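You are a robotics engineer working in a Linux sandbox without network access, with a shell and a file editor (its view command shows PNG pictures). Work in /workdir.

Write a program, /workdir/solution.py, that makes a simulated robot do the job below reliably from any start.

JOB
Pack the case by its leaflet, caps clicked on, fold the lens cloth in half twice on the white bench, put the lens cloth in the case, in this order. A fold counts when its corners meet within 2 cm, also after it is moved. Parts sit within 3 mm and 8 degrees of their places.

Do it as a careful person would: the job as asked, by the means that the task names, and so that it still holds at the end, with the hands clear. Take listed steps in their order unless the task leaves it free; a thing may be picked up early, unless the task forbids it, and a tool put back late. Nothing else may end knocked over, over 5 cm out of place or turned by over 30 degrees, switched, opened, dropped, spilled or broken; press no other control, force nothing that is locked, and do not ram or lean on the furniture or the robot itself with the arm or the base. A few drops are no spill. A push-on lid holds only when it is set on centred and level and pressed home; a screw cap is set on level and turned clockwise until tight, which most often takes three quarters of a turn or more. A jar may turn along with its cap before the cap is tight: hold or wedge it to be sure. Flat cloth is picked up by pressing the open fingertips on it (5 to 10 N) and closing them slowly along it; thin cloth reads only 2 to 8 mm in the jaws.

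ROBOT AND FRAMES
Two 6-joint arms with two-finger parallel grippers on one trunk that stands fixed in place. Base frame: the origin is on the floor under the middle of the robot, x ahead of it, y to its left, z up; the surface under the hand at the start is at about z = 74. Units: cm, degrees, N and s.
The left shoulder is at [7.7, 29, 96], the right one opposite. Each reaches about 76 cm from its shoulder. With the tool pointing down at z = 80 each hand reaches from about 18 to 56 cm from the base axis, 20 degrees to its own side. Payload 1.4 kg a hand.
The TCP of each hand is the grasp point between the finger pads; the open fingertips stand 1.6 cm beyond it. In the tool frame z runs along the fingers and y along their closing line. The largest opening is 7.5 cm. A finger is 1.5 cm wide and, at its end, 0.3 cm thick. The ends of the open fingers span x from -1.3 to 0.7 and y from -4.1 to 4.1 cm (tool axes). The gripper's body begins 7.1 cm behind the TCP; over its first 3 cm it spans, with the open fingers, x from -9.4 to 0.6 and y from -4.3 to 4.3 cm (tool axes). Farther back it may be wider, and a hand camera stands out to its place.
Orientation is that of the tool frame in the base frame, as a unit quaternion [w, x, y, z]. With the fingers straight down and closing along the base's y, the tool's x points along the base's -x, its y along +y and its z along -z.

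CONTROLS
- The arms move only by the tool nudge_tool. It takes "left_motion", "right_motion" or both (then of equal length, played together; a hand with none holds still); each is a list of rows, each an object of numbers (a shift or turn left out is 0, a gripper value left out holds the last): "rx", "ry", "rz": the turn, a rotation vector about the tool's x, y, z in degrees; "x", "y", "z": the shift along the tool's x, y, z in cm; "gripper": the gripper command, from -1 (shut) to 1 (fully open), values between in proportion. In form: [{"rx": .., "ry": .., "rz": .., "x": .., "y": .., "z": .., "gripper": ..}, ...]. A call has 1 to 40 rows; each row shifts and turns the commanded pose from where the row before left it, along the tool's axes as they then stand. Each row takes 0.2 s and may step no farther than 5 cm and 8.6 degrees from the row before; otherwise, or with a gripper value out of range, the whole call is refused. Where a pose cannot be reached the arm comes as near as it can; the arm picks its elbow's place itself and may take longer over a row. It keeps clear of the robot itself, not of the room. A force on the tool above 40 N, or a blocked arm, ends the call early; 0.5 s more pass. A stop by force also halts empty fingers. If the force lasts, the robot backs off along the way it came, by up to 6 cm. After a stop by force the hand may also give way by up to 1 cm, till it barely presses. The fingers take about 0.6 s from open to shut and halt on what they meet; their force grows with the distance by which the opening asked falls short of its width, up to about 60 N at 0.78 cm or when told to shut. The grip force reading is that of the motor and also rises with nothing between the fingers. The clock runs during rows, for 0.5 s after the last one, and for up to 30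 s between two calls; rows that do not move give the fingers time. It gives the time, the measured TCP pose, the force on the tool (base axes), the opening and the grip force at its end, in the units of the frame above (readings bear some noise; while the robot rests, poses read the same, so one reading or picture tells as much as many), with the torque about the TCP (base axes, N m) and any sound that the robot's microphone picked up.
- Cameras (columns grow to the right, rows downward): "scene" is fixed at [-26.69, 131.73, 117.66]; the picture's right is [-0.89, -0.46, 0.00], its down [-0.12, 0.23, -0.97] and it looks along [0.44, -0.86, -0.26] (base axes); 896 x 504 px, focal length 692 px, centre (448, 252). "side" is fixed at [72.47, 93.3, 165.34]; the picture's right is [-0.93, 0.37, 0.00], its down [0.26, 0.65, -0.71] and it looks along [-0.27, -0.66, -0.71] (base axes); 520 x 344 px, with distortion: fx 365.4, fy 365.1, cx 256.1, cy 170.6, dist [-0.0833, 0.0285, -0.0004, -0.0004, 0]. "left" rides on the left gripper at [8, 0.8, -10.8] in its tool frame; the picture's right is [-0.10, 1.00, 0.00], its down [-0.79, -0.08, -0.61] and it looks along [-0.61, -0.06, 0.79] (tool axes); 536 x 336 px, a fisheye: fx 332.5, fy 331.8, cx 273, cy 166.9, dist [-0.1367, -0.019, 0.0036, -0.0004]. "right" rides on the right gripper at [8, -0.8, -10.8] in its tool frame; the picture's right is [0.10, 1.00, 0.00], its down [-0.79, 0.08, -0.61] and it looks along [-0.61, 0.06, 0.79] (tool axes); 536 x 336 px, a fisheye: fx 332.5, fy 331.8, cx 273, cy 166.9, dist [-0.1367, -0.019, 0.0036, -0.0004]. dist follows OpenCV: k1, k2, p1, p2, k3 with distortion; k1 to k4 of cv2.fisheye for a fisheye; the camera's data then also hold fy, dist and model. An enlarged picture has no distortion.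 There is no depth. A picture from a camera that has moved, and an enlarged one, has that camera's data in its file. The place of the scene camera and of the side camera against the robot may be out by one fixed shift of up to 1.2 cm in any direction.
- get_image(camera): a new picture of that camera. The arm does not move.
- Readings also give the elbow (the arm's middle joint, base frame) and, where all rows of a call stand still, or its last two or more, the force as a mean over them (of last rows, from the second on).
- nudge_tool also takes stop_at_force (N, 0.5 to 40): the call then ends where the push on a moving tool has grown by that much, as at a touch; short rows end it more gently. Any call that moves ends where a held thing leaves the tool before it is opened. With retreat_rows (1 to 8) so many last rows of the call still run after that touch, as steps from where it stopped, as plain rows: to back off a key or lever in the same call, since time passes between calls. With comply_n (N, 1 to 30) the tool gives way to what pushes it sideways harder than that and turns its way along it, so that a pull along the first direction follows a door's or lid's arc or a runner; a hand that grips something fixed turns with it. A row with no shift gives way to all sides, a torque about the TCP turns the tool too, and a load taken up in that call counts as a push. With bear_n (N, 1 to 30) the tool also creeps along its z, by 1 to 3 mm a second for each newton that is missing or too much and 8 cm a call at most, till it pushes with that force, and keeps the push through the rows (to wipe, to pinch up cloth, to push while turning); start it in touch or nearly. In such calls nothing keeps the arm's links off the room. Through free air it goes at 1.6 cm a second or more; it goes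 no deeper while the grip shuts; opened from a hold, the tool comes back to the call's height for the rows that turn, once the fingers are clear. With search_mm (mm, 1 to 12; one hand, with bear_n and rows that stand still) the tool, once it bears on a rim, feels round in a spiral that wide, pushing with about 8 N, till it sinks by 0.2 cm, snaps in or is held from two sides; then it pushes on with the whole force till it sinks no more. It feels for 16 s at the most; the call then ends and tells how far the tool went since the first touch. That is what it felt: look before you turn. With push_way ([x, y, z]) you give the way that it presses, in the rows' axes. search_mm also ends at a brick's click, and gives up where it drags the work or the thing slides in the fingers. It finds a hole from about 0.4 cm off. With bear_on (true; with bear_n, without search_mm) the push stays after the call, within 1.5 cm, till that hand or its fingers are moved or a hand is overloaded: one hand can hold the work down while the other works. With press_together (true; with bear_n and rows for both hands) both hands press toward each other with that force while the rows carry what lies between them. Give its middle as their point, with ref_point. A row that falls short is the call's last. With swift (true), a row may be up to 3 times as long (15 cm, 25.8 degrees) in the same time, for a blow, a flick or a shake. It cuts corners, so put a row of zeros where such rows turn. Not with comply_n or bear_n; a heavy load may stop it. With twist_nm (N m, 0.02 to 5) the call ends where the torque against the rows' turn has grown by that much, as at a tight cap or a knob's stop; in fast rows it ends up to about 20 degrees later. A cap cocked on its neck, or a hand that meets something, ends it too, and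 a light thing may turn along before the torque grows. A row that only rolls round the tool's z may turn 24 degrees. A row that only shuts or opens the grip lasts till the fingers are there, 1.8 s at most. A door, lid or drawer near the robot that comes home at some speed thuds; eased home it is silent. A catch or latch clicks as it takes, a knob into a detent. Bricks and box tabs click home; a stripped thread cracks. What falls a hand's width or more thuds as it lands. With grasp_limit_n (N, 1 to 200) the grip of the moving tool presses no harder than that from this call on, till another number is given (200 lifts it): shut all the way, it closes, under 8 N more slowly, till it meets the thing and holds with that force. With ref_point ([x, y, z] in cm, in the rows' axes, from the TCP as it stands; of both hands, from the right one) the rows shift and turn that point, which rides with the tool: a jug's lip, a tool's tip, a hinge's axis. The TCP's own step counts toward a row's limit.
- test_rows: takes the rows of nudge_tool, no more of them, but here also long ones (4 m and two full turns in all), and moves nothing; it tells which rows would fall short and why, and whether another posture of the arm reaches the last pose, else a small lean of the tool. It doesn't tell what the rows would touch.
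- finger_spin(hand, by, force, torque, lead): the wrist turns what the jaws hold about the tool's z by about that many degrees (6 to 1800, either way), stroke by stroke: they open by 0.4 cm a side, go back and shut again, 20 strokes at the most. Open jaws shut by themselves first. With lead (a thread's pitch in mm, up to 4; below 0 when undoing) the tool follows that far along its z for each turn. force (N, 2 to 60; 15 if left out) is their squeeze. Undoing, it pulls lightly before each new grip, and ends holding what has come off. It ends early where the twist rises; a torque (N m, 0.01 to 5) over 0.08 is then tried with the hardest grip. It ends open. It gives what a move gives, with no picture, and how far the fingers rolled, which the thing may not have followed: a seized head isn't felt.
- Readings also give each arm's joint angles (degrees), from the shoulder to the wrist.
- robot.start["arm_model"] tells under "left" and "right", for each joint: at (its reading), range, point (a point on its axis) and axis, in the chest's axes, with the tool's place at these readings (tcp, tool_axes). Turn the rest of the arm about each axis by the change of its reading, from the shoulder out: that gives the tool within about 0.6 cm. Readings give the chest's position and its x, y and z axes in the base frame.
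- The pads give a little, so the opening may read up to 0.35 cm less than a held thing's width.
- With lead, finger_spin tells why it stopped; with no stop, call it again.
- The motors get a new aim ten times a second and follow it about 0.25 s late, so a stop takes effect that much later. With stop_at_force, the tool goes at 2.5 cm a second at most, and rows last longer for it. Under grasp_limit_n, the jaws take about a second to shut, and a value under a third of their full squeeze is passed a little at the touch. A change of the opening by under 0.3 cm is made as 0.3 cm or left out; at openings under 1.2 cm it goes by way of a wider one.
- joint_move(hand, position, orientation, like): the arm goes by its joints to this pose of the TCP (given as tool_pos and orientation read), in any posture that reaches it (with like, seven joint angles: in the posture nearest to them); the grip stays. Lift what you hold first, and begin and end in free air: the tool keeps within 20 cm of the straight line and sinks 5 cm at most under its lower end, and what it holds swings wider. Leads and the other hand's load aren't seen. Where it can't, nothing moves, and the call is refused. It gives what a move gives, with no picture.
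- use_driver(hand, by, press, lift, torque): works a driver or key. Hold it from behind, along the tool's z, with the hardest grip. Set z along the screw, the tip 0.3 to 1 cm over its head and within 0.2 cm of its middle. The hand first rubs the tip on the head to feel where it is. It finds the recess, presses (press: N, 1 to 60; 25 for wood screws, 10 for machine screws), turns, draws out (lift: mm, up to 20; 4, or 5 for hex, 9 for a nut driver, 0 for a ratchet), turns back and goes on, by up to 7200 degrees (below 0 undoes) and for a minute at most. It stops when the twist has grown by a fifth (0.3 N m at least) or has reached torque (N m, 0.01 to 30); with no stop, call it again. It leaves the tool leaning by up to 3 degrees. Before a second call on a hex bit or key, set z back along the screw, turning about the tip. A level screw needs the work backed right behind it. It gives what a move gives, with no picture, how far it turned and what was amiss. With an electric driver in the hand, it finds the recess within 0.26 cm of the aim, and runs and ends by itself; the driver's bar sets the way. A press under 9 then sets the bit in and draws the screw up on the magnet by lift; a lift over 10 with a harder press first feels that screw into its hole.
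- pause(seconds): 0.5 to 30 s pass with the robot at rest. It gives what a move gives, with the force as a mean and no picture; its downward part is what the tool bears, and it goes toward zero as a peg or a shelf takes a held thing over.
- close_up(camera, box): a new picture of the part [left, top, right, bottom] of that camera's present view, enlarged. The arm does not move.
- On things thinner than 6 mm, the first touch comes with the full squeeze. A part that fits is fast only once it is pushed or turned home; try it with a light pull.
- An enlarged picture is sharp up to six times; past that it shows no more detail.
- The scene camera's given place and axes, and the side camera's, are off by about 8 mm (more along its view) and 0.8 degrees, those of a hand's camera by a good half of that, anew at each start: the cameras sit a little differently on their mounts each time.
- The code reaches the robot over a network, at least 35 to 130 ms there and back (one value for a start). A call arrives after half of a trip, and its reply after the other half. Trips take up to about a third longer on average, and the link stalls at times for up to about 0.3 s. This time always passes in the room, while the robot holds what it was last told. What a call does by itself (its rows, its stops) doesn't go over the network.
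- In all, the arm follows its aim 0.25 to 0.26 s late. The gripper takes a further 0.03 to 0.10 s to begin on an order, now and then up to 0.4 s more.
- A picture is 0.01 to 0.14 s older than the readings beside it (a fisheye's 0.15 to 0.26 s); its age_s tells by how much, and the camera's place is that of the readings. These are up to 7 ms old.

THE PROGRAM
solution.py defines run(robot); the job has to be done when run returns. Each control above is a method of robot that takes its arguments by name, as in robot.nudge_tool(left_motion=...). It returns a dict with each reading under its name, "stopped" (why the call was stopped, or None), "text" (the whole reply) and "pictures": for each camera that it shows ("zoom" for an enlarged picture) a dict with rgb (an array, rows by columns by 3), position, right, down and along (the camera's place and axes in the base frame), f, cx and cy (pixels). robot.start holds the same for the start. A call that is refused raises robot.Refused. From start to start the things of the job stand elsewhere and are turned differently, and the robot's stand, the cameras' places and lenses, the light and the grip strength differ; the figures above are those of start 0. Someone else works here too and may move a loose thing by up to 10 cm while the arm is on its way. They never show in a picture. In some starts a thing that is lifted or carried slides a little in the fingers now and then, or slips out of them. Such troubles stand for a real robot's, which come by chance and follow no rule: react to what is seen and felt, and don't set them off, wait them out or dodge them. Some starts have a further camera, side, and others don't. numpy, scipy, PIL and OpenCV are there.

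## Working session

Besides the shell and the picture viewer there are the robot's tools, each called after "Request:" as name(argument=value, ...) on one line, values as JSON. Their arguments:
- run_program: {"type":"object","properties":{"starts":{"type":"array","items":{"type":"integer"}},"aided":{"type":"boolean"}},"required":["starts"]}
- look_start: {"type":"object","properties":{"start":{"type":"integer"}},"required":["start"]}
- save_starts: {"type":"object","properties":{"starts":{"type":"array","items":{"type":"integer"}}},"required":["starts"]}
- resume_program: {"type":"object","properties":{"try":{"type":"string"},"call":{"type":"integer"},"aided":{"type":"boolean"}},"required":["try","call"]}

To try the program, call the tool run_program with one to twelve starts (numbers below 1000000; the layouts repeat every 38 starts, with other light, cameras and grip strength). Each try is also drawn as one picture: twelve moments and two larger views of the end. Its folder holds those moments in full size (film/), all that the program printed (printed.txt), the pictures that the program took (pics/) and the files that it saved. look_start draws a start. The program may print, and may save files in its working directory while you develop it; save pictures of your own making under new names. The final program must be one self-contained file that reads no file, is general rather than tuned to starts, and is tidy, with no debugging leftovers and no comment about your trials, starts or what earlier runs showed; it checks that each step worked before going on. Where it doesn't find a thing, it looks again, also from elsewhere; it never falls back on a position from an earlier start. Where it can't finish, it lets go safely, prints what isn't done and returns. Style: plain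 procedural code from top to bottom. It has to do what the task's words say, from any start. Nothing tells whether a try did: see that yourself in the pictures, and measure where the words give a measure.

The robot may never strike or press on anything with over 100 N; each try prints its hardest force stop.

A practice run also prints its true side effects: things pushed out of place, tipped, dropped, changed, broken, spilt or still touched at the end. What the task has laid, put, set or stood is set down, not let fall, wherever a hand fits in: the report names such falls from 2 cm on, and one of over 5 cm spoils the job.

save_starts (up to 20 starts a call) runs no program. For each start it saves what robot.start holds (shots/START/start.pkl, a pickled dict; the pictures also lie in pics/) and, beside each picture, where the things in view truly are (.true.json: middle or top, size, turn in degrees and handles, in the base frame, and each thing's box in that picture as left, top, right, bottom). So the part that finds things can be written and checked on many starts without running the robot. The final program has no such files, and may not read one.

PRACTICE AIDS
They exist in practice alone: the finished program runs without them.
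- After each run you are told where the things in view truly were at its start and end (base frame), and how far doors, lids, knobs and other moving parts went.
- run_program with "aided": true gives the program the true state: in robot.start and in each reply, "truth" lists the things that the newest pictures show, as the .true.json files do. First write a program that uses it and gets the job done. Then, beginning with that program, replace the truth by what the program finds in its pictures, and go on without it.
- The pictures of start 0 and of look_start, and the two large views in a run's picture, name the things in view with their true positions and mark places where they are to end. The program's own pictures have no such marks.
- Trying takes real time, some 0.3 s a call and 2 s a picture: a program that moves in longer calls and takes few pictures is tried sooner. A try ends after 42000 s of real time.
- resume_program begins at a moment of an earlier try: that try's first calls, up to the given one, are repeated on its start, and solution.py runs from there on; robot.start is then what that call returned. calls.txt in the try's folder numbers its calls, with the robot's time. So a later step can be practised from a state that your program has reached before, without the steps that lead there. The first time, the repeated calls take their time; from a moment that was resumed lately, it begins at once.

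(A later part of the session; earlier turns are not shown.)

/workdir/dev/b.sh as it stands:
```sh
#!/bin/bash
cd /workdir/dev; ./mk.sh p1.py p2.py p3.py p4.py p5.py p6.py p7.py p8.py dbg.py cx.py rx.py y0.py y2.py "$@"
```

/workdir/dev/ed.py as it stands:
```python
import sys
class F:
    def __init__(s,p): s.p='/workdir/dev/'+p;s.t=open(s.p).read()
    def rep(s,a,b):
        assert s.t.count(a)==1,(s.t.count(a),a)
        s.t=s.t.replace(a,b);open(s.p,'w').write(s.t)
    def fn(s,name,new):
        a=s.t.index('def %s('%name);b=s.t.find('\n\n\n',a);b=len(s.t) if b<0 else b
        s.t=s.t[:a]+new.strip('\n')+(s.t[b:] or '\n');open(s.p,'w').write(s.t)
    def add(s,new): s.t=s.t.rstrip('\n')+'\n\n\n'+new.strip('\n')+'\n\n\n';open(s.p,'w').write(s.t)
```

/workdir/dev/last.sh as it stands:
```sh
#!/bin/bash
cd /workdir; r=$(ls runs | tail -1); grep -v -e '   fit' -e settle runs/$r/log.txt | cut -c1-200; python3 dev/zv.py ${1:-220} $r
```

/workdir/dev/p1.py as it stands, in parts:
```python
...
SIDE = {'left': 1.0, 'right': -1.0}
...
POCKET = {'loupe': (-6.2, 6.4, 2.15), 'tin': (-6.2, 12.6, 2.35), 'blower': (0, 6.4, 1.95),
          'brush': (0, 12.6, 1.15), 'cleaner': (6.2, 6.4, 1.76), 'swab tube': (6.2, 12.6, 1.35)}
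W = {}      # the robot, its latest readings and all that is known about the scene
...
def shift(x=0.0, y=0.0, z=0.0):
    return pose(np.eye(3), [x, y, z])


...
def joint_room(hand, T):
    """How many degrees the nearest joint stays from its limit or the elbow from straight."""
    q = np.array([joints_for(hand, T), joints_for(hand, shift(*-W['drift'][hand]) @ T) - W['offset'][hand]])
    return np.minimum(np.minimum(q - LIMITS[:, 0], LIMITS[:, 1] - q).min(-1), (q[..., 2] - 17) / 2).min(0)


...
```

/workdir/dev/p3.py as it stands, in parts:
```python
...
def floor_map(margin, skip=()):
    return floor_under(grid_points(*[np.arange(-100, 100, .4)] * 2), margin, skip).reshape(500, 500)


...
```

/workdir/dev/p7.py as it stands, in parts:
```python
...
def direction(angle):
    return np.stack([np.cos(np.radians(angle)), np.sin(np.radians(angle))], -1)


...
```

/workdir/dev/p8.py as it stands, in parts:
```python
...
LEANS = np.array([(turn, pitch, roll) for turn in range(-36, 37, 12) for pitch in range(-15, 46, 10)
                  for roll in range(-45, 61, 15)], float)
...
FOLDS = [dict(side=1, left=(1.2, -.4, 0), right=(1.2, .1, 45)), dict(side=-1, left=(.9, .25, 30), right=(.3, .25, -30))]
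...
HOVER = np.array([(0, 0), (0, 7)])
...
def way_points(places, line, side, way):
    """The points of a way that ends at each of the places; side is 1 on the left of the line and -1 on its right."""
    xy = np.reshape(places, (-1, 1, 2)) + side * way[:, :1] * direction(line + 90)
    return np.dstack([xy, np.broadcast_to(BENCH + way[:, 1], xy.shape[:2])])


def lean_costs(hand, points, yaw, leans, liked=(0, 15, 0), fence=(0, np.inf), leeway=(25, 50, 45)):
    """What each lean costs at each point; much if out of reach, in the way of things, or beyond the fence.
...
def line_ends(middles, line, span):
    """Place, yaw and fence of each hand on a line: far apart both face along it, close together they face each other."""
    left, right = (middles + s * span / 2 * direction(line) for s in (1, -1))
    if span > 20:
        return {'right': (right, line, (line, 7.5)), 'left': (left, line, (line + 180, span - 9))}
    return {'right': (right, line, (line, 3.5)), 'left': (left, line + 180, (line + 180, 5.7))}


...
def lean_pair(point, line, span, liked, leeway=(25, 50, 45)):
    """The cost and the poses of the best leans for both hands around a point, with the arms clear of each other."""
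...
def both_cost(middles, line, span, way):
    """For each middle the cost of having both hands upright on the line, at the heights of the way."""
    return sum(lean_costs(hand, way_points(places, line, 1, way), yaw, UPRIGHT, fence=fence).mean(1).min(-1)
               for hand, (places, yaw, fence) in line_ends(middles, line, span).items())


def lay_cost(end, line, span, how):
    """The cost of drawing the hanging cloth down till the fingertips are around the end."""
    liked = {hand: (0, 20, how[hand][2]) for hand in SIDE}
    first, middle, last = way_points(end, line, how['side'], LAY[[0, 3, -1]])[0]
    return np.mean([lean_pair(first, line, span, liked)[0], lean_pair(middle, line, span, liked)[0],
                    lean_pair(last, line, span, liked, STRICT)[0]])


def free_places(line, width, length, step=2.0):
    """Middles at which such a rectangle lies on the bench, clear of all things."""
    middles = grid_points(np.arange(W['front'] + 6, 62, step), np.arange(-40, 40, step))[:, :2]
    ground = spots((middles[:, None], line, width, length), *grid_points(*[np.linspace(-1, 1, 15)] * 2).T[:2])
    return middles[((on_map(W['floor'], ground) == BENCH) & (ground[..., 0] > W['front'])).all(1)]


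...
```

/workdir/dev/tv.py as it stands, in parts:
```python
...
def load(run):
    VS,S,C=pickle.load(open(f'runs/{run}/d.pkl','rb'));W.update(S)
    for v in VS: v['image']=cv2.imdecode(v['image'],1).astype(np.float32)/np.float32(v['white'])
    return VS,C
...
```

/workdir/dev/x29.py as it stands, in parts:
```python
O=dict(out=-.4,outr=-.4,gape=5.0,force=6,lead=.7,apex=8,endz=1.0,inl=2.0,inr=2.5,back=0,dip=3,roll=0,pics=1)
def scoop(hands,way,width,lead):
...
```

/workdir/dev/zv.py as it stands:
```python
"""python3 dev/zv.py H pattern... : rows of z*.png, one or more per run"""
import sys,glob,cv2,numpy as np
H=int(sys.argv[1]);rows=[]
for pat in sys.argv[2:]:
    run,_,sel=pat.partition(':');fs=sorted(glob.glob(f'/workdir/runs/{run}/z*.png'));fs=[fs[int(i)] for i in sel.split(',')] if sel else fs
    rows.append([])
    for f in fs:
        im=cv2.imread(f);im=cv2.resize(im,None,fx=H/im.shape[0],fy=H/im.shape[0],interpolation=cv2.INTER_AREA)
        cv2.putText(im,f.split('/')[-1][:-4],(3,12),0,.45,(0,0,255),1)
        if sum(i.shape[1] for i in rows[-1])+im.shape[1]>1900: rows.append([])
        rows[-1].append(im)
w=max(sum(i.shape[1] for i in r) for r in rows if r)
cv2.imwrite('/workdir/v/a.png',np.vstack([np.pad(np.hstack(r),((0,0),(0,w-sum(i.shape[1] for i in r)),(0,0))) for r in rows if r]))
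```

```bash
cd /workdir; dev/last.sh 220
```

```text
again 056_start46
strip   u [28.7  0.6  0.  28.1] v [ 0.4  0.1  0.  -0.2] z [0.2 0.1 0.1 0.1] max 28.7 w 7.49 3.59 [  8.9 -10.9  16.4] [ -6.9 -75.2  24. ] 4
right [ 0. 35.  0.] outer lower by 0.26167978121471897
left [ 0. 25.  0.] outer lower by 0.26167978121471913
landed  u [28.7  0.6  0.  28.1] v [ 0.4  0.1  0.  -0.2] z [0.2 0.1 0.1 0.1] max 28.7 w 4.95 4.99 [ 2.1 -2.3  0.9] [  1.9 -11.6   0. ] 21
shut    u [27.9 -0.2 -0.5 27.4] v [ 0.2 -2.4 -2.5 -0.4] z [0.2 0.2 0.1 0.1] max 28.5 w 0.0 0.82 [ 3.6 -2.5  0.4] [  3.9 -12.2   0.2] 28
0.08    u [27.9  0.3 -0.1 27.4] v [ 0.2 -3.9 -3.2 -0.4] z [0.2 0.2 0.1 0.1] max 28.2 w 0.0 0.82 [ 4.  -3.   1.2] [  5.4 -12.1   2.5] 33
0.25    u [27.9  3.6  2.7 27.4] v [ 0.2 -7.5 -6.6 -0.4] z [0.2 0.7 0.1 0.1] max 26.1 w 0.0 0.82 [ 7.8 -3.   4. ] [  8.8 -12.2   5.4] 34
0.50    u [27.9  9.8 10.  27.4] v [  0.2 -10.2  -9.8  -0.4] z [0.2 2.1 0.6 0.1] max 21.0 w 0.0 0.82 [12.9 -3.2  6.2] [ 13.9 -12.1   7.7] 35
0.75    u [27.9 11.9 11.6 27.4] v [ 0.2 -8.7 -9.  -0.4] z [0.2 1.  0.6 0.1] max 18.8 w 0.0 0.82 [18.2 -3.4  3.9] [ 19.2 -12.1   5.8] 36
0.90    u [27.9 14.9 14.6 27.5] v [ 0.2 -7.8 -8.5 -0.4] z [0.2 1.8 1.8 0.1] max 16.0 w 0.0 0.82 [21.2 -3.3  1.2] [ 22.5 -11.9   3.6] 39
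laid    u [28.  16.9 16.6 27.5] v [ 0.4 -7.3 -8.4 -0.3] z [0.2 1.7 1.9 0.1] max 14.5 w 0.0 0.82 [23.1 -3.7  0.1] [ 24.1 -12.2   1.3] 41
open    u [32.6 16.9 16.6 31.7] v [-0.7 -7.3 -8.1 -1.1] z [0.1 2.2 2.3 0.1] max 17.8 w 4.99 5.03 [25.  -3.9  0.3] [ 26.1 -12.2   1.6] 42
rel     u [32.7 16.9 16.3 31.9] v [-2.2 -7.8 -8.8 -2.6] z [0.1 2.3 2.3 0.1] max 17.9 w 5.03 5.03 [25.5 -4.7  0.5] [ 24.3 -14.2   1.5] 43
Traceback (most recent call last):
  File "solution.py", line 1916, in run
    Q=packet(flip(Q),'packet');dump();log('PACKET call',len(CALLS),Q)
             ~~~~^^^
  File "solution.py", line 1907, in flip
    park('right');W['active']='left'
    ~~~~^^^^^^^^^
  File "solution.py", line 687, in park
    travel(hand, tool([24, 46 * SIDE[hand], 100], 35 * SIDE[hand], 0))
    ~~~~~~^^^^^^^^^^^^^^^^^^^^^^^^^^^^^^^^^^^^^^^^^^^^^^^^^^^^^^^^^^^^
  File "solution.py", line 681, in travel
    raise Trouble('there is no free way for the %s hand' % hand)
<run_path>.Trouble: there is no free way for the right hand
```

View /workdir/v/a.png

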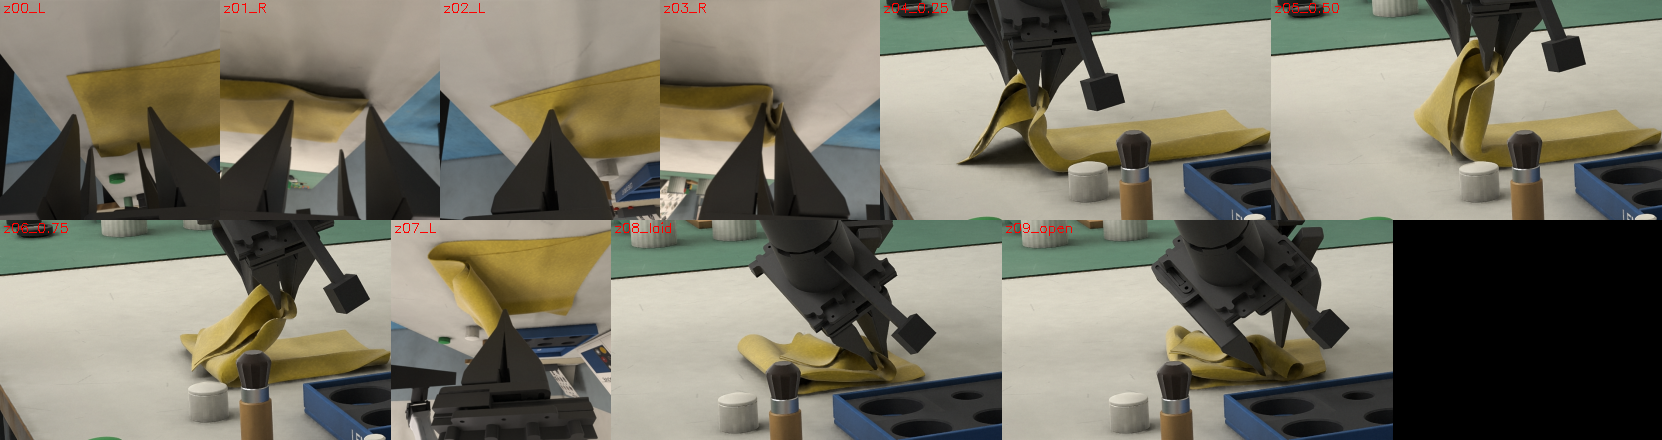

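```bash
cd /workdir/dev; sed -i "s/s.t=s.t.replace(a,b);open(s.p,'w').write(s.t)/s.t=s.t.replace(a,b);open(s.p,'w').write(s.t);return s/" ed.py; python3 - <<'EOF'
from ed import *
F('x29.py').rep("inl=2.0,inr=2.5","inl=1.2,inr=.8")
EOF
./b.sh y3.py x29.py; grep -c "inl=1.2" ../solution.py; sed -n 1,75p p6.py
```

```text
1


IN_FINGERS = np.array([.3, .2, .3, 1.5, 5, .001])


def upright(T, yaw):
    return pose(rot([0, 0, yaw]), T[:3, 3])


def see_part(views, name, guess, spread, reaches=(.8, .5, .3, .15, .1)):
    """The part's pose in the views, or None if they do not show it near the guess."""
    T, share, count, _ = fit(views, name, guess, spread, reaches)
    return T if share > .45 and count > 15 else None


def look_at(hand, name):
    """A picture and a close look at a part."""
    view = look(hand)
    return [view, close_look(view, apply(W['scene'][name], [0, 0, height_of(name) / 2 - .5]), height_of(name) / 2 + 3)]


def find_again(names):
    """Seeks parts that are not where they were: first near there, then all over the bench."""
    middle = W['scene'][names[0]][:3, 3] if names[0] in W['scene'] else None
    views = []
    for places in ([bench_places(middle, 13)] if middle is not None else []) + [bench_places()]:
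        targets = places[::37] + [0, 0, 2]
        need = np.ones(len(targets))
        for _ in range(3 if len(places) < 5000 else 6):
            hand, T, worth = best_view(SIDE, targets, need)
            use(hand)
            travel(hand, T, FULL_OPEN)
            views.append(look(hand))
            align(views[-1])
            need = need * (1 - .8 * worth)
            find_parts(views, names, places)
            if all(name in W['scene'] for name in names):
                return
    raise Trouble('the %s is not to be found' % ' and the '.join(n for n in names if n not in W['scene']))


def holds(hand, name):
    return -.9 < opening(hand) - 2 * HOLD[name][0] < .7


def pick(hand, name, hold, yaw):
    """Takes a standing part. Gives its pose in the tool frame, or None if it was not where it had been."""
    width, planned = 2 * HOLD[name][0] + 2, W['scene'][name]
    back = np.clip((height_of(name) + 2.8 - hold[2, 3]) / -hold[2, 2], 4, 9)
    above = upright(planned, yaw) @ hold @ shift(z=-back)
    cloud = apply(above, hand_points(width))
    travel(hand, shift(z=max(0, (floor_under(cloud, 1.2) + 1.2 - cloud[:, 2]).max())) @ above, width)
    for rise, spread in ((1.0, .8), (0, .3)):
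        seen = see_part(look_at(hand, name), name, W['scene'][name], [spread, spread, .15, .001, .001, .001])
        if seen is None or norm(seen[:3, 3] - planned[:3, 3]) > 1.5:
            return None
        W['scene'][name] = seen
        T = shift(z=rise) @ upright(seen, yaw) @ hold
        if rise:
            travel(hand, T)
        else:
            glide(hand, T, .5)
        settle(hand, T, within=(.3, .3, .3, 3, 3, 5) if rise else (.12, .12, .12, 1.2, 1.2, 5))
    grip = inv(tool_now(hand)) @ upright(seen, yaw)
    grip[1, 3] = 0
    W['squeeze'][hand] = HOLD[name][2]
    set_fingers(hand, [0, 0])
    if holds(hand, name):
        glide(hand, shift(z=1.2) @ tool_now(hand), .4)
    if holds(hand, name):
        W['scene'][name] = tool_now(hand) @ grip
        views = look_at(hand, name)
        seen = see_part(views, name, W['scene'][name], IN_FINGERS, (.5, .3, .15, .1))
        return grip if seen is None else inv(views[0]['tool']) @ seen
    return None
```

Request:
resume_program(try="056_start46", call=106, aided=true)

```text
start 46: the program ran to its end; ended at 268 s after 57 calls; force stops 0; side effects: ck cloth is still touched; picture: runs/065_start46/film.png
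truly, at the start (base frame, cm): polish tin middle [41.1, -10.8, 75.6], turned -3.0 degrees; eye loupe middle [34.8, -17.7, 75.8], turned 104.0 degrees; lens brush middle [42.3, -1.6, 77.8], turned 65.0 degrees; dust blower middle [47.3, -39.2, 78.6], turned 63.0 degrees; swab tube middle [33.3, -25.3, 77.5], turned -130.0 degrees; lens cleaner middle [42.4, -24.7, 78.1], turned -38.0 degrees; cleaner cap middle [41.7, 9.1, 75.3], turned -91.0 degrees; swab cap middle [32.6, 3.0, 74.7], turned 162.0 degrees; polish cap middle [43.9, -18.2, 74.6], turned 85.0 degrees; lens cloth middle [54.9, 33.3, 74.0], its own corners [[37.9, 45.0, 74.1], [43.1, 17.3, 74.1], [71.0, 22.0, 74.1], [65.9, 49.7, 74.1]], 100% lying open; white bench top [64.0, 8.5, 74.0], turned -90.0 degrees; case top [58.0, -15.9, 74.5], turned -90.0 degrees; blue case middle [58.0, -9.5, 75.2], turned -90.0 degrees
truly, at the end (base frame, cm): polish tin middle [41.1, -10.8, 75.6], turned -3.0 degrees; eye loupe middle [38.0, -23.2, 75.8], turned 106.0 degrees; lens brush middle [42.3, -1.6, 77.8], turned 65.0 degrees; dust blower middle [47.3, -39.2, 78.6], turned 63.0 degrees; swab tube middle [33.3, -25.3, 77.5], turned -130.0 degrees; lens cleaner middle [42.4, -24.7, 78.1], turned -38.0 degrees; cleaner cap middle [41.7, 9.1, 75.3], turned -91.0 degrees; swab cap middle [32.6, 3.0, 74.7], turned 162.0 degrees; polish cap middle [43.9, -18.2, 74.6], turned 85.0 degrees; lens cloth middle [53.1, 21.0, 74.5], its own corners [[61.1, 26.5, 74.2], [60.4, 25.9, 75.5], [59.3, 26.4, 75.8], [60.3, 25.9, 74.1]], 27% lying open; white bench top [64.0, 8.5, 74.0], turned -90.0 degrees; case top [58.0, -15.9, 74.5], turned -90.0 degrees; blue case middle [58.0, -9.5, 75.2], turned -90.0 degrees; leaflet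 middle [82.6, 0.2, 87.3], turned -95.0 degrees
flip max 2.4
FAILED is no free way for the %s hand' % hand)
<run_path>.Trouble: there is no free way for the right hand
```

```bash
cd /workdir; dev/last.sh 220
```

```text
again 056_start46
strip   u [28.7  0.6  0.  28.1] v [ 0.4  0.1  0.  -0.2] z [0.2 0.1 0.1 0.1] max 28.7 w 7.49 3.59 [  8.9 -10.9  16.4] [ -6.9 -75.2  24. ] 4
right [ 0. 35.  0.] outer lower by 0.26167978121471897
left [ 0. 25.  0.] outer lower by 0.26167978121471913
landed  u [28.7  0.6  0.  28.1] v [ 0.4  0.1  0.  -0.2] z [0.2 0.1 0.1 0.1] max 28.7 w 4.95 4.95 [ 1.8 -1.2 -0.3] [  2.1 -13.5   0.1] 13
shut    u [28.1  3.   3.1 27.7] v [ 0.4 -0.1 -0.1 -0.3] z [0.2 0.7 0.2 0.1] max 25.1 w 0.27 0.23 [ 3.  -1.3 -0.2] [  3.8 -13.4   0.2] 20
0.08    u [28.2  4.6  4.8 27.8] v [ 0.5 -0.1 -0.1 -0.3] z [0.2 3.7 3.3 0.1] max 23.9 w 0.27 0.23 [ 4.7 -1.3  2.8] [  5.4 -13.3   2.6] 25
0.25    u [28.2  8.2  8.3 27.8] v [ 0.5 -0.1 -0.2 -0.3] z [0.2 6.3 5.9 0.1] max 20.9 w 0.27 0.23 [ 8.2 -1.4  5.6] [  8.9 -13.4   5.6] 26
0.50    u [28.2 13.5 13.6 27.8] v [ 0.5 -0.1 -0.1 -0.3] z [0.2 8.8 8.3 0.1] max 17.0 w 0.27 0.23 [13.6 -1.4  7.8] [ 14.3 -13.3   7.9] 27
0.75    u [28.3 18.7 18.8 27.8] v [ 0.5 -0.  -0.  -0.3] z [0.2 6.5 6.1 0.1] max 11.5 w 0.27 0.23 [18.9 -1.3  5.6] [ 19.7 -13.2   6.2] 28
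0.90    u [28.3 22.1 22.3 27.8] v [ 0.5 -0.1 -0.1 -0.3] z [0.2 3.9 3.5 0.1] max 7.2 w 0.27 0.23 [22.1 -1.3  3.1] [ 22.6 -13.5   2.9] 31
laid    u [28.4 24.3 24.4 27.9] v [ 0.5 -0.1 -0.2 -0.3] z [0.1 1.5 1.1 0.1] max 4.4 w 0.27 0.23 [24.3 -1.3  0.9] [ 25.  -13.4   0.9] 33
open    u [28.4 28.3 26.6 27.9] v [ 0.6 -0.2  0.1 -0.3] z [0.2 1.5 1.8 0.1] max 2.4 w 5.07 4.99 [26.8 -1.1  0.9] [ 27.2 -13.2   1.4] 34
rel     u [29.3 28.6 27.5 28.5] v [-2.3 -2.9 -2.5 -2.9] z [0.2 1.5 1.8 0.1] max 2.4 w 5.07 4.99 [25.9 -1.2  1.6] [ 25.4 -15.1   1.5] 35
Traceback (most recent call last):
  File "solution.py", line 1916, in run
    Q=packet(flip(Q),'packet');dump();log('PACKET call',len(CALLS),Q)
             ~~~~^^^
  File "solution.py", line 1907, in flip
    park('right');W['active']='left'
    ~~~~^^^^^^^^^
  File "solution.py", line 687, in park
    travel(hand, tool([24, 46 * SIDE[hand], 100], 35 * SIDE[hand], 0))
    ~~~~~~^^^^^^^^^^^^^^^^^^^^^^^^^^^^^^^^^^^^^^^^^^^^^^^^^^^^^^^^^^^^
  File "solution.py", line 681, in travel
    raise Trouble('there is no free way for the %s hand' % hand)
<run_path>.Trouble: there is no free way for the right hand
```

View /workdir/v/a.png

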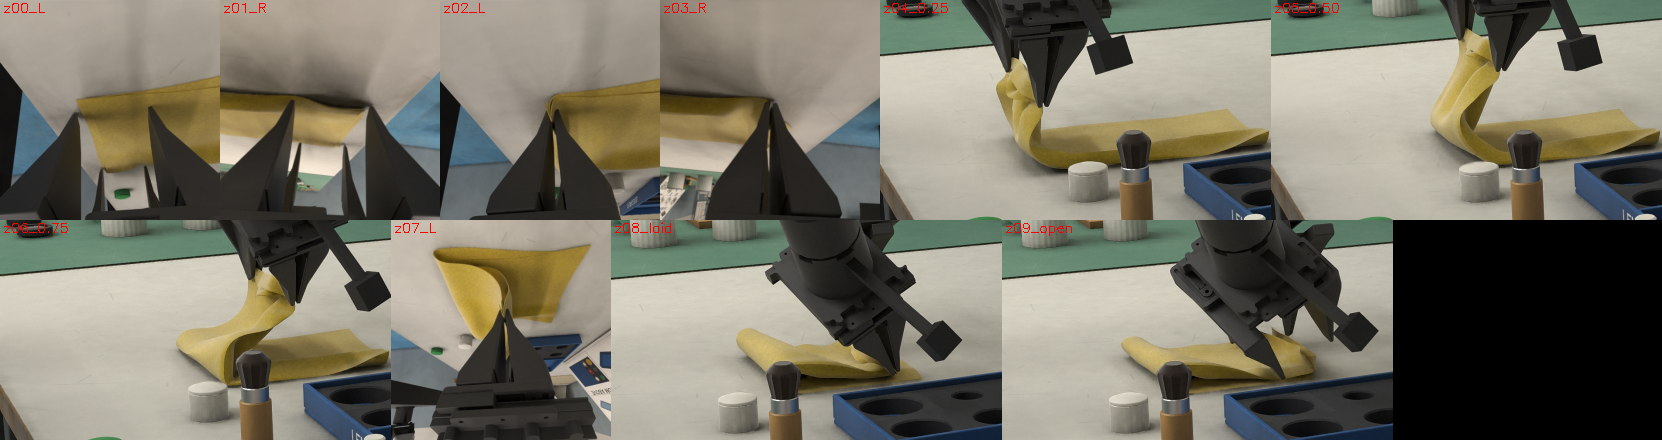

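```bash
cd /workdir/dev; cat t61.py | head -30; cat tv.py; python3 - <<'EOF'
import json,glob
L={}
for s in range(38):
    f=glob.glob(f'/workdir/shots/{s}/pics/*scene.true.json')
    if not f: continue
    T=json.load(open(f[0]));T=T if isinstance(T,list) else T.get('things',T)
    for t in T:
        if t['name']=='blue case': L.setdefault(tuple(t['middle'][:2]),[]).append(s)
for k in sorted(L): print(k,L[k])
EOF
```

```text
from tv import *
import re
def corner_px(v,c,others,z=74.1):
    # line fit of both edges near corner c, on rectified plane
    L=[]
    for o in others:
        e=unit(o[:2]-c[:2]);n=np.array([-e[1],e[0]]);n=n*np.sign(n@(others.mean(0)[:2]-c[:2]))
        pts=[]
        for s in np.arange(.2,3.5,.15):
            t=np.arange(-2,2,.02)
            pts.append(s)
        L.append((e,n))
    d=unit(unit(c-others[0])+unit(c-others[1]))[:2];a=np.array([-d[1],d[0]])
    ah,As=np.arange(-4,3,.03),np.arange(-5,5,.03)
    P=c[:2]+ah[:,None,None]*d+As[:,None]*a;px=project(v,np.dstack([P,np.full(P.shape[:2],z)]))
    seen=usable(v,px);y=yellowness(sample(v['image'],px))*seen
    wd=(y>.5).sum(1)*.03;rows=np.flatnonzero((wd>.6)&(wd<3)&(ah>ah[np.flatnonzero(wd>.2).max(initial=0)]-1.6))
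    if len(rows)<10: return None
    lo=np.array([As[y[r]>.5].min() for r in rows]);hi=np.array([As[y[r]>.5].max() for r in rows])
    top=np.flatnonzero(wd>.2).max()
    if top>len(ah)-8 or not seen[norm(P-P[top,y[top]>.5].mean(0))<.7].all(): return None
    p,q=np.polyfit(ah[rows],lo,1),np.polyfit(ah[rows],hi,1);t=(q[1]-p[1])/(p[0]-q[0])
    return c[:2]+t*d+np.polyval(p,t)*a
if __name__=='__main__':
  for s in (23,14,8,11,4,30,61,5):
    VS,C=load(f'048_start{s}');TR=pickle.load(open(f'runs/048_start{s}/tr.pkl','rb'));h=TR[1,'step15'];print('==',s,'hang L',round(h[3,2]-h[0,2],1),'R',round(h[2,2]-h[1,2],1))
    for tag in ('hover left','own left','watch left','hover right','own right','watch right'):
        v=[v for v in VS if v.get('tag')==(1,tag) and v['dist'] is not None]
        if not v: continue
        v=v[0];c=v['truth'];u=unit(c[3,:2]-c[0,:2]);F2=np.c_[u,[-u[1],u[0]]];out=[]
"""rectified views: python3 dev/tv.py run cx,cy half n0:n1 [z]"""
import sys,os,pickle;os.chdir('/workdir')
exec(''.join(open(f'dev/p{i}.py').read() for i in range(1,9)))
np.set_printoptions(precision=2,suppress=True,linewidth=200)
def load(run):
    VS,S,C=pickle.load(open(f'runs/{run}/d.pkl','rb'));W.update(S)
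    for v in VS: v['image']=cv2.imdecode(v['image'],1).astype(np.float32)/np.float32(v['white'])
    return VS,C
def rect_view(v,c,half,z=74.2,s=10):
    xs=c[0]+np.arange(half[0],-half[0],-1/s);ys=c[1]+np.arange(half[1],-half[1],-1/s);P=grid_points(xs,ys,z);px=project(v,P)
    im=(sample(v['image'],px)*in_picture(v,px)[:,None]).reshape(len(xs),len(ys),3);im=np.ascontiguousarray((im[...,::-1]*200).clip(0,255).astype(np.uint8))
    def at(p): return (int((c[1]+half[1]-p[1])*s),int((c[0]+half[0]-p[0])*s))
    for k in range(-40,80,5):
        cv2.line(im,at((k,c[1]+half[1])),at((k,c[1]+half[1]-.6)),(0,0,255));cv2.line(im,at((c[0]+half[0],k)),at((c[0]+half[0]-.6,k)),(0,0,255))
    cv2.drawMarker(im,at((v['tool']@TIP)[:2,3]),(255,0,0),0,10);cv2.putText(im,f"{v['hand']} {v['n']}",(4,22),0,.45,(0,0,255))
    return im
if __name__=='__main__':
    ims=[]
    for a in sys.argv[1:]:
        run,c,ns=a.split(':');VS,C=load(run);c=np.array(eval(c));n0,n1=eval(ns)
        for v in VS:
            if n0<=v['n']<=n1 and v['dist'] is not None: ims.append(rect_view(v,c,(18,12)));print(v['n'],v['hand'],v['camera'][:3,3],(v['tool']@TIP)[:3,3])
    cv2.imwrite('v/a.png',np.hstack(ims))Traceback (most recent call last):
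  File "<stdin>", line 8, in <module>
KeyError: 'middle'
```

```bash
cd /workdir/dev; cat > t71.py <<'EOF'
from tv import *
import json,glob
L={}
for s in range(38):
    for f in glob.glob(f'/workdir/shots/{s}/pics/*.true.json'):
        T=json.load(open(f));T=T if isinstance(T,list) else T.get('things',T)
        for t in T:
            if t['name']=='blue case':
                p=[v for k,v in t.items() if k.startswith('middle')][0];L.setdefault(tuple(p[:2]),set()).add(s)
note=lambda *a:None
W.update(offset={h:np.zeros(6) for h in SIDE},drift={h:np.zeros(3) for h in SIDE})
for (cx,cy) in sorted(L):
    W['scene']={'case':shift(cx,cy,74)}
    for n,(x,y,r) in POCKET.items(): W['scene'][n]=shift(cx+x,cy+y,74.5)
    W['front']=cx-27.3;W['floor']=floor_map(1.5);out=[]
    for g in (-20,-10,0,10,20,30):
        M=free_places(g,28.3,16);u=direction(g)
        if not len(M): continue
        c1=both_cost(M-11.8*u,g+90,12.2,HOVER)
        c2=sum(lean_costs(h,way_points(p,0,1,np.array([(0,1.),(0,5)])),yaw,LEANS,(0,25,0),f).mean(1).min(-1) for h,(p,yaw,f) in line_ends(M+11.5*u,g+90,12.2).items())
        best=[]
        for i in (c1+c2).argsort()[:6]:
            end=M[i]-(7-2.3)*direction(g+90);c3=lay_cost(end,g,26,FOLDS[0]);best.append((c1[i]+c2[i]+c3,c1[i],c2[i],c3,M[i]))
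        b=min(best,key=lambda b:b[0]);out.append((b[0],g,np.array(b[1:4]).round(1),b[4].round()))
    b=min(out,key=lambda b:b[0]);ends=lean_pair(np.r_[b[3]+11.5*direction(b[1]),75],b[1]+90,12.2,{h:(0,25,0) for h in SIDE})
    print(cx,cy,sorted(L[cx,cy]),*b[1:],round(ends[0],1),[(round(float(joint_room(h,T))),T[:3,2].round(2)) for h,T in ends[1].items()])
EOF
python3 t71.py
```

```text
Traceback (most recent call last):
  File "/workdir/dev/t71.py", line 9, in <module>
    p=[v for k,v in t.items() if k.startswith('middle')][0];L.setdefault(tuple(p[:2]),set()).add(s)
      ~~~~~~~~~~~~~~~~~~~~~~~~~~~~~~~~~~~~~~~~~~~~~~~~~~^^^
IndexError: list index out of range
```

```bash
cd /workdir/dev; python3 -c "
import json,glob
T=json.load(open(glob.glob('/workdir/shots/3/pics/*scene.true.json')[0]));T=T if isinstance(T,list) else T.get('things',T)
for t in T[-4:]: print(t)" | cut -c1-300; sed -i "s/p=\[v for k,v in t.items() if k.startswith('middle')\]\[0\]/p=[v for k,v in t.items() if isinstance(v,list) and len(v)==3][0]/" t71.py; python3 t71.py
```

```text
{'name': 'white bench', 'top': [59.0, 3.5, 74.0], 'size': [119.0, 68.0], 'yaw': -90.0}
{'name': 'case', 'top': [53.0, -20.9, 74.5], 'size': [18.4, 18.4], 'yaw': -90.0}
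{'name': 'blue case', 'centre': [53.0, -14.5, 75.2], 'size': [32.2, 19.4, 2.4], 'yaw': -90.0, 'tilt': 0, 'foot_top_z': [74.0, 76.4], 'box': [299, 168, 447, 231]}
{'name': 'leaflet', 'centre': [76.4, -11.3, 87.3], 'size': [42.0, 19.3, 26.5], 'yaw': -90.0, 'tilt': 0, 'foot_top_z': [74.0, 100.5], 'box': [174, 61, 361, 228]}Traceback (most recent call last):
  File "/workdir/dev/t71.py", line 23, in <module>
    end=M[i]-(7-2.3)*direction(g+90);c3=lay_cost(end,g,26,FOLDS[0]);best.append((c1[i]+c2[i]+c3,c1[i],c2[i],c3,M[i]))
                                        ~~~~~~~~^^^^^^^^^^^^^^^^^^^
  File "<string>", line 1428, in lay_cost
  File "<string>", line 1414, in lean_pair
NameError: name 'note' is not defined. Did you mean: 'None'?
```

```bash
cd /workdir/dev; sed -i "s/^np.set_printoptions/note=lambda *a:None\nnp.set_printoptions/" tv.py; python3 t71.py
```

```text
48.0 -29.5 [26] 30 [0.2 0.5 0.1] [41. 12.] 450.5 [(20, array([ 0.07,  0.7 , -0.71])), (43, array([ 0.21, -0.37, -0.91]))]
48.0 -24.5 [28, 37] 30 [0.2 0.6 0.1] [41. 16.] 450.6 [(10, array([ 0.07,  0.7 , -0.71])), (43, array([ 0.21, -0.37, -0.91]))]
48.0 -19.5 [19, 21] 20 [0.2 0.5 0.6] [41. 14.] 0.5 [(24, array([ 0.19,  0.68, -0.71])), (38, array([ 0.14, -0.4 , -0.91]))]
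48.0 -14.5 [2, 17] 20 [0.2 0.5 0.6] [41. 18.] 0.5 [(16, array([ 0.19,  0.68, -0.71])), (38, array([ 0.14, -0.4 , -0.91]))]
48.0 -9.5 [29] 30 [1.7 1.3 0.2] [39. 20.] 1.8 [(2, array([ 0.07,  0.7 , -0.71])), (45, array([ 0.21, -0.37, -0.91]))]
53.0 -24.5 [11, 16, 22, 30] 10 [0.2 0.2 0.2] [44. 10.] 0.2 [(13, array([ 0.11,  0.6 , -0.79])), (26, array([ 0.07, -0.42, -0.91]))]
53.0 -19.5 [4, 20, 35, 36] 20 [0.2 0.5 0. ] [44. 14.] 0.5 [(16, array([ 0.19,  0.68, -0.71])), (33, array([ 0.14, -0.4 , -0.91]))]
53.0 -14.5 [3, 5] 10 [0.2 0.5 0.2] [44. 20.] 0.6 [(11, array([ 0.3 ,  0.64, -0.71])), (27, array([ 0.07, -0.42, -0.91]))]
53.0 -9.5 [24, 27] 10 [ 0.2 63.1  6.7] [42. 24.] 67.4 [(-5, array([ 0.16,  0.69, -0.71])), (30, array([ 0.07, -0.42, -0.91]))]
58.0 -29.5 [7] 0 [0.2 0.3 0.1] [47.  8.] 0.3 [(18, array([ 0.21,  0.57, -0.79])), (30, array([ 0.21, -0.57, -0.79]))]
58.0 -24.5 [33] 0 [0.2 0.4 0.1] [47. 12.] 0.4 [(10, array([ 0.21,  0.57, -0.79])), (11, array([-0.  , -0.57, -0.82]))]
58.0 -19.5 [9, 15, 18, 34] 10 [0.2 0.5 0. ] [47. 16.] 0.6 [(12, array([ 0.3 ,  0.64, -0.71])), (19, array([ 0.07, -0.42, -0.91]))]
58.0 -14.5 [0, 12, 23] 0 [0.2 1.1 0.2] [47. 24.] 1.2 [(8, array([ 0.49,  0.62, -0.61])), (24, array([ 0.23, -0.42, -0.88]))]
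58.0 -9.5 [1, 8, 13] 0 [  0.2 225.7   0.1] [47. 20.] 450.7 [(11, array([ 0.41,  0.57, -0.71])), (29, array([ 0.23, -0.42, -0.88]))]
63.0 -29.5 [31] 0 [0.2 0.7 0.2] [52. 14.] 0.8 [(15, array([ 0.35,  0.71, -0.61])), (17, array([ 0.23, -0.42, -0.88]))]
63.0 -14.5 [6, 14, 25, 32] 0 [  0.2 226.    0.2] [52. 16.] 450.8 [(10, array([ 0.35,  0.71, -0.61])), (17, array([ 0.23, -0.42, -0.88]))]
63.0 -9.5 [10] 0 [  0.2 226.2   0.2] [52. 20.] 451.3 [(15, array([ 0.5 ,  0.71, -0.5 ])), (17, array([ 0.23, -0.42, -0.88]))]
```

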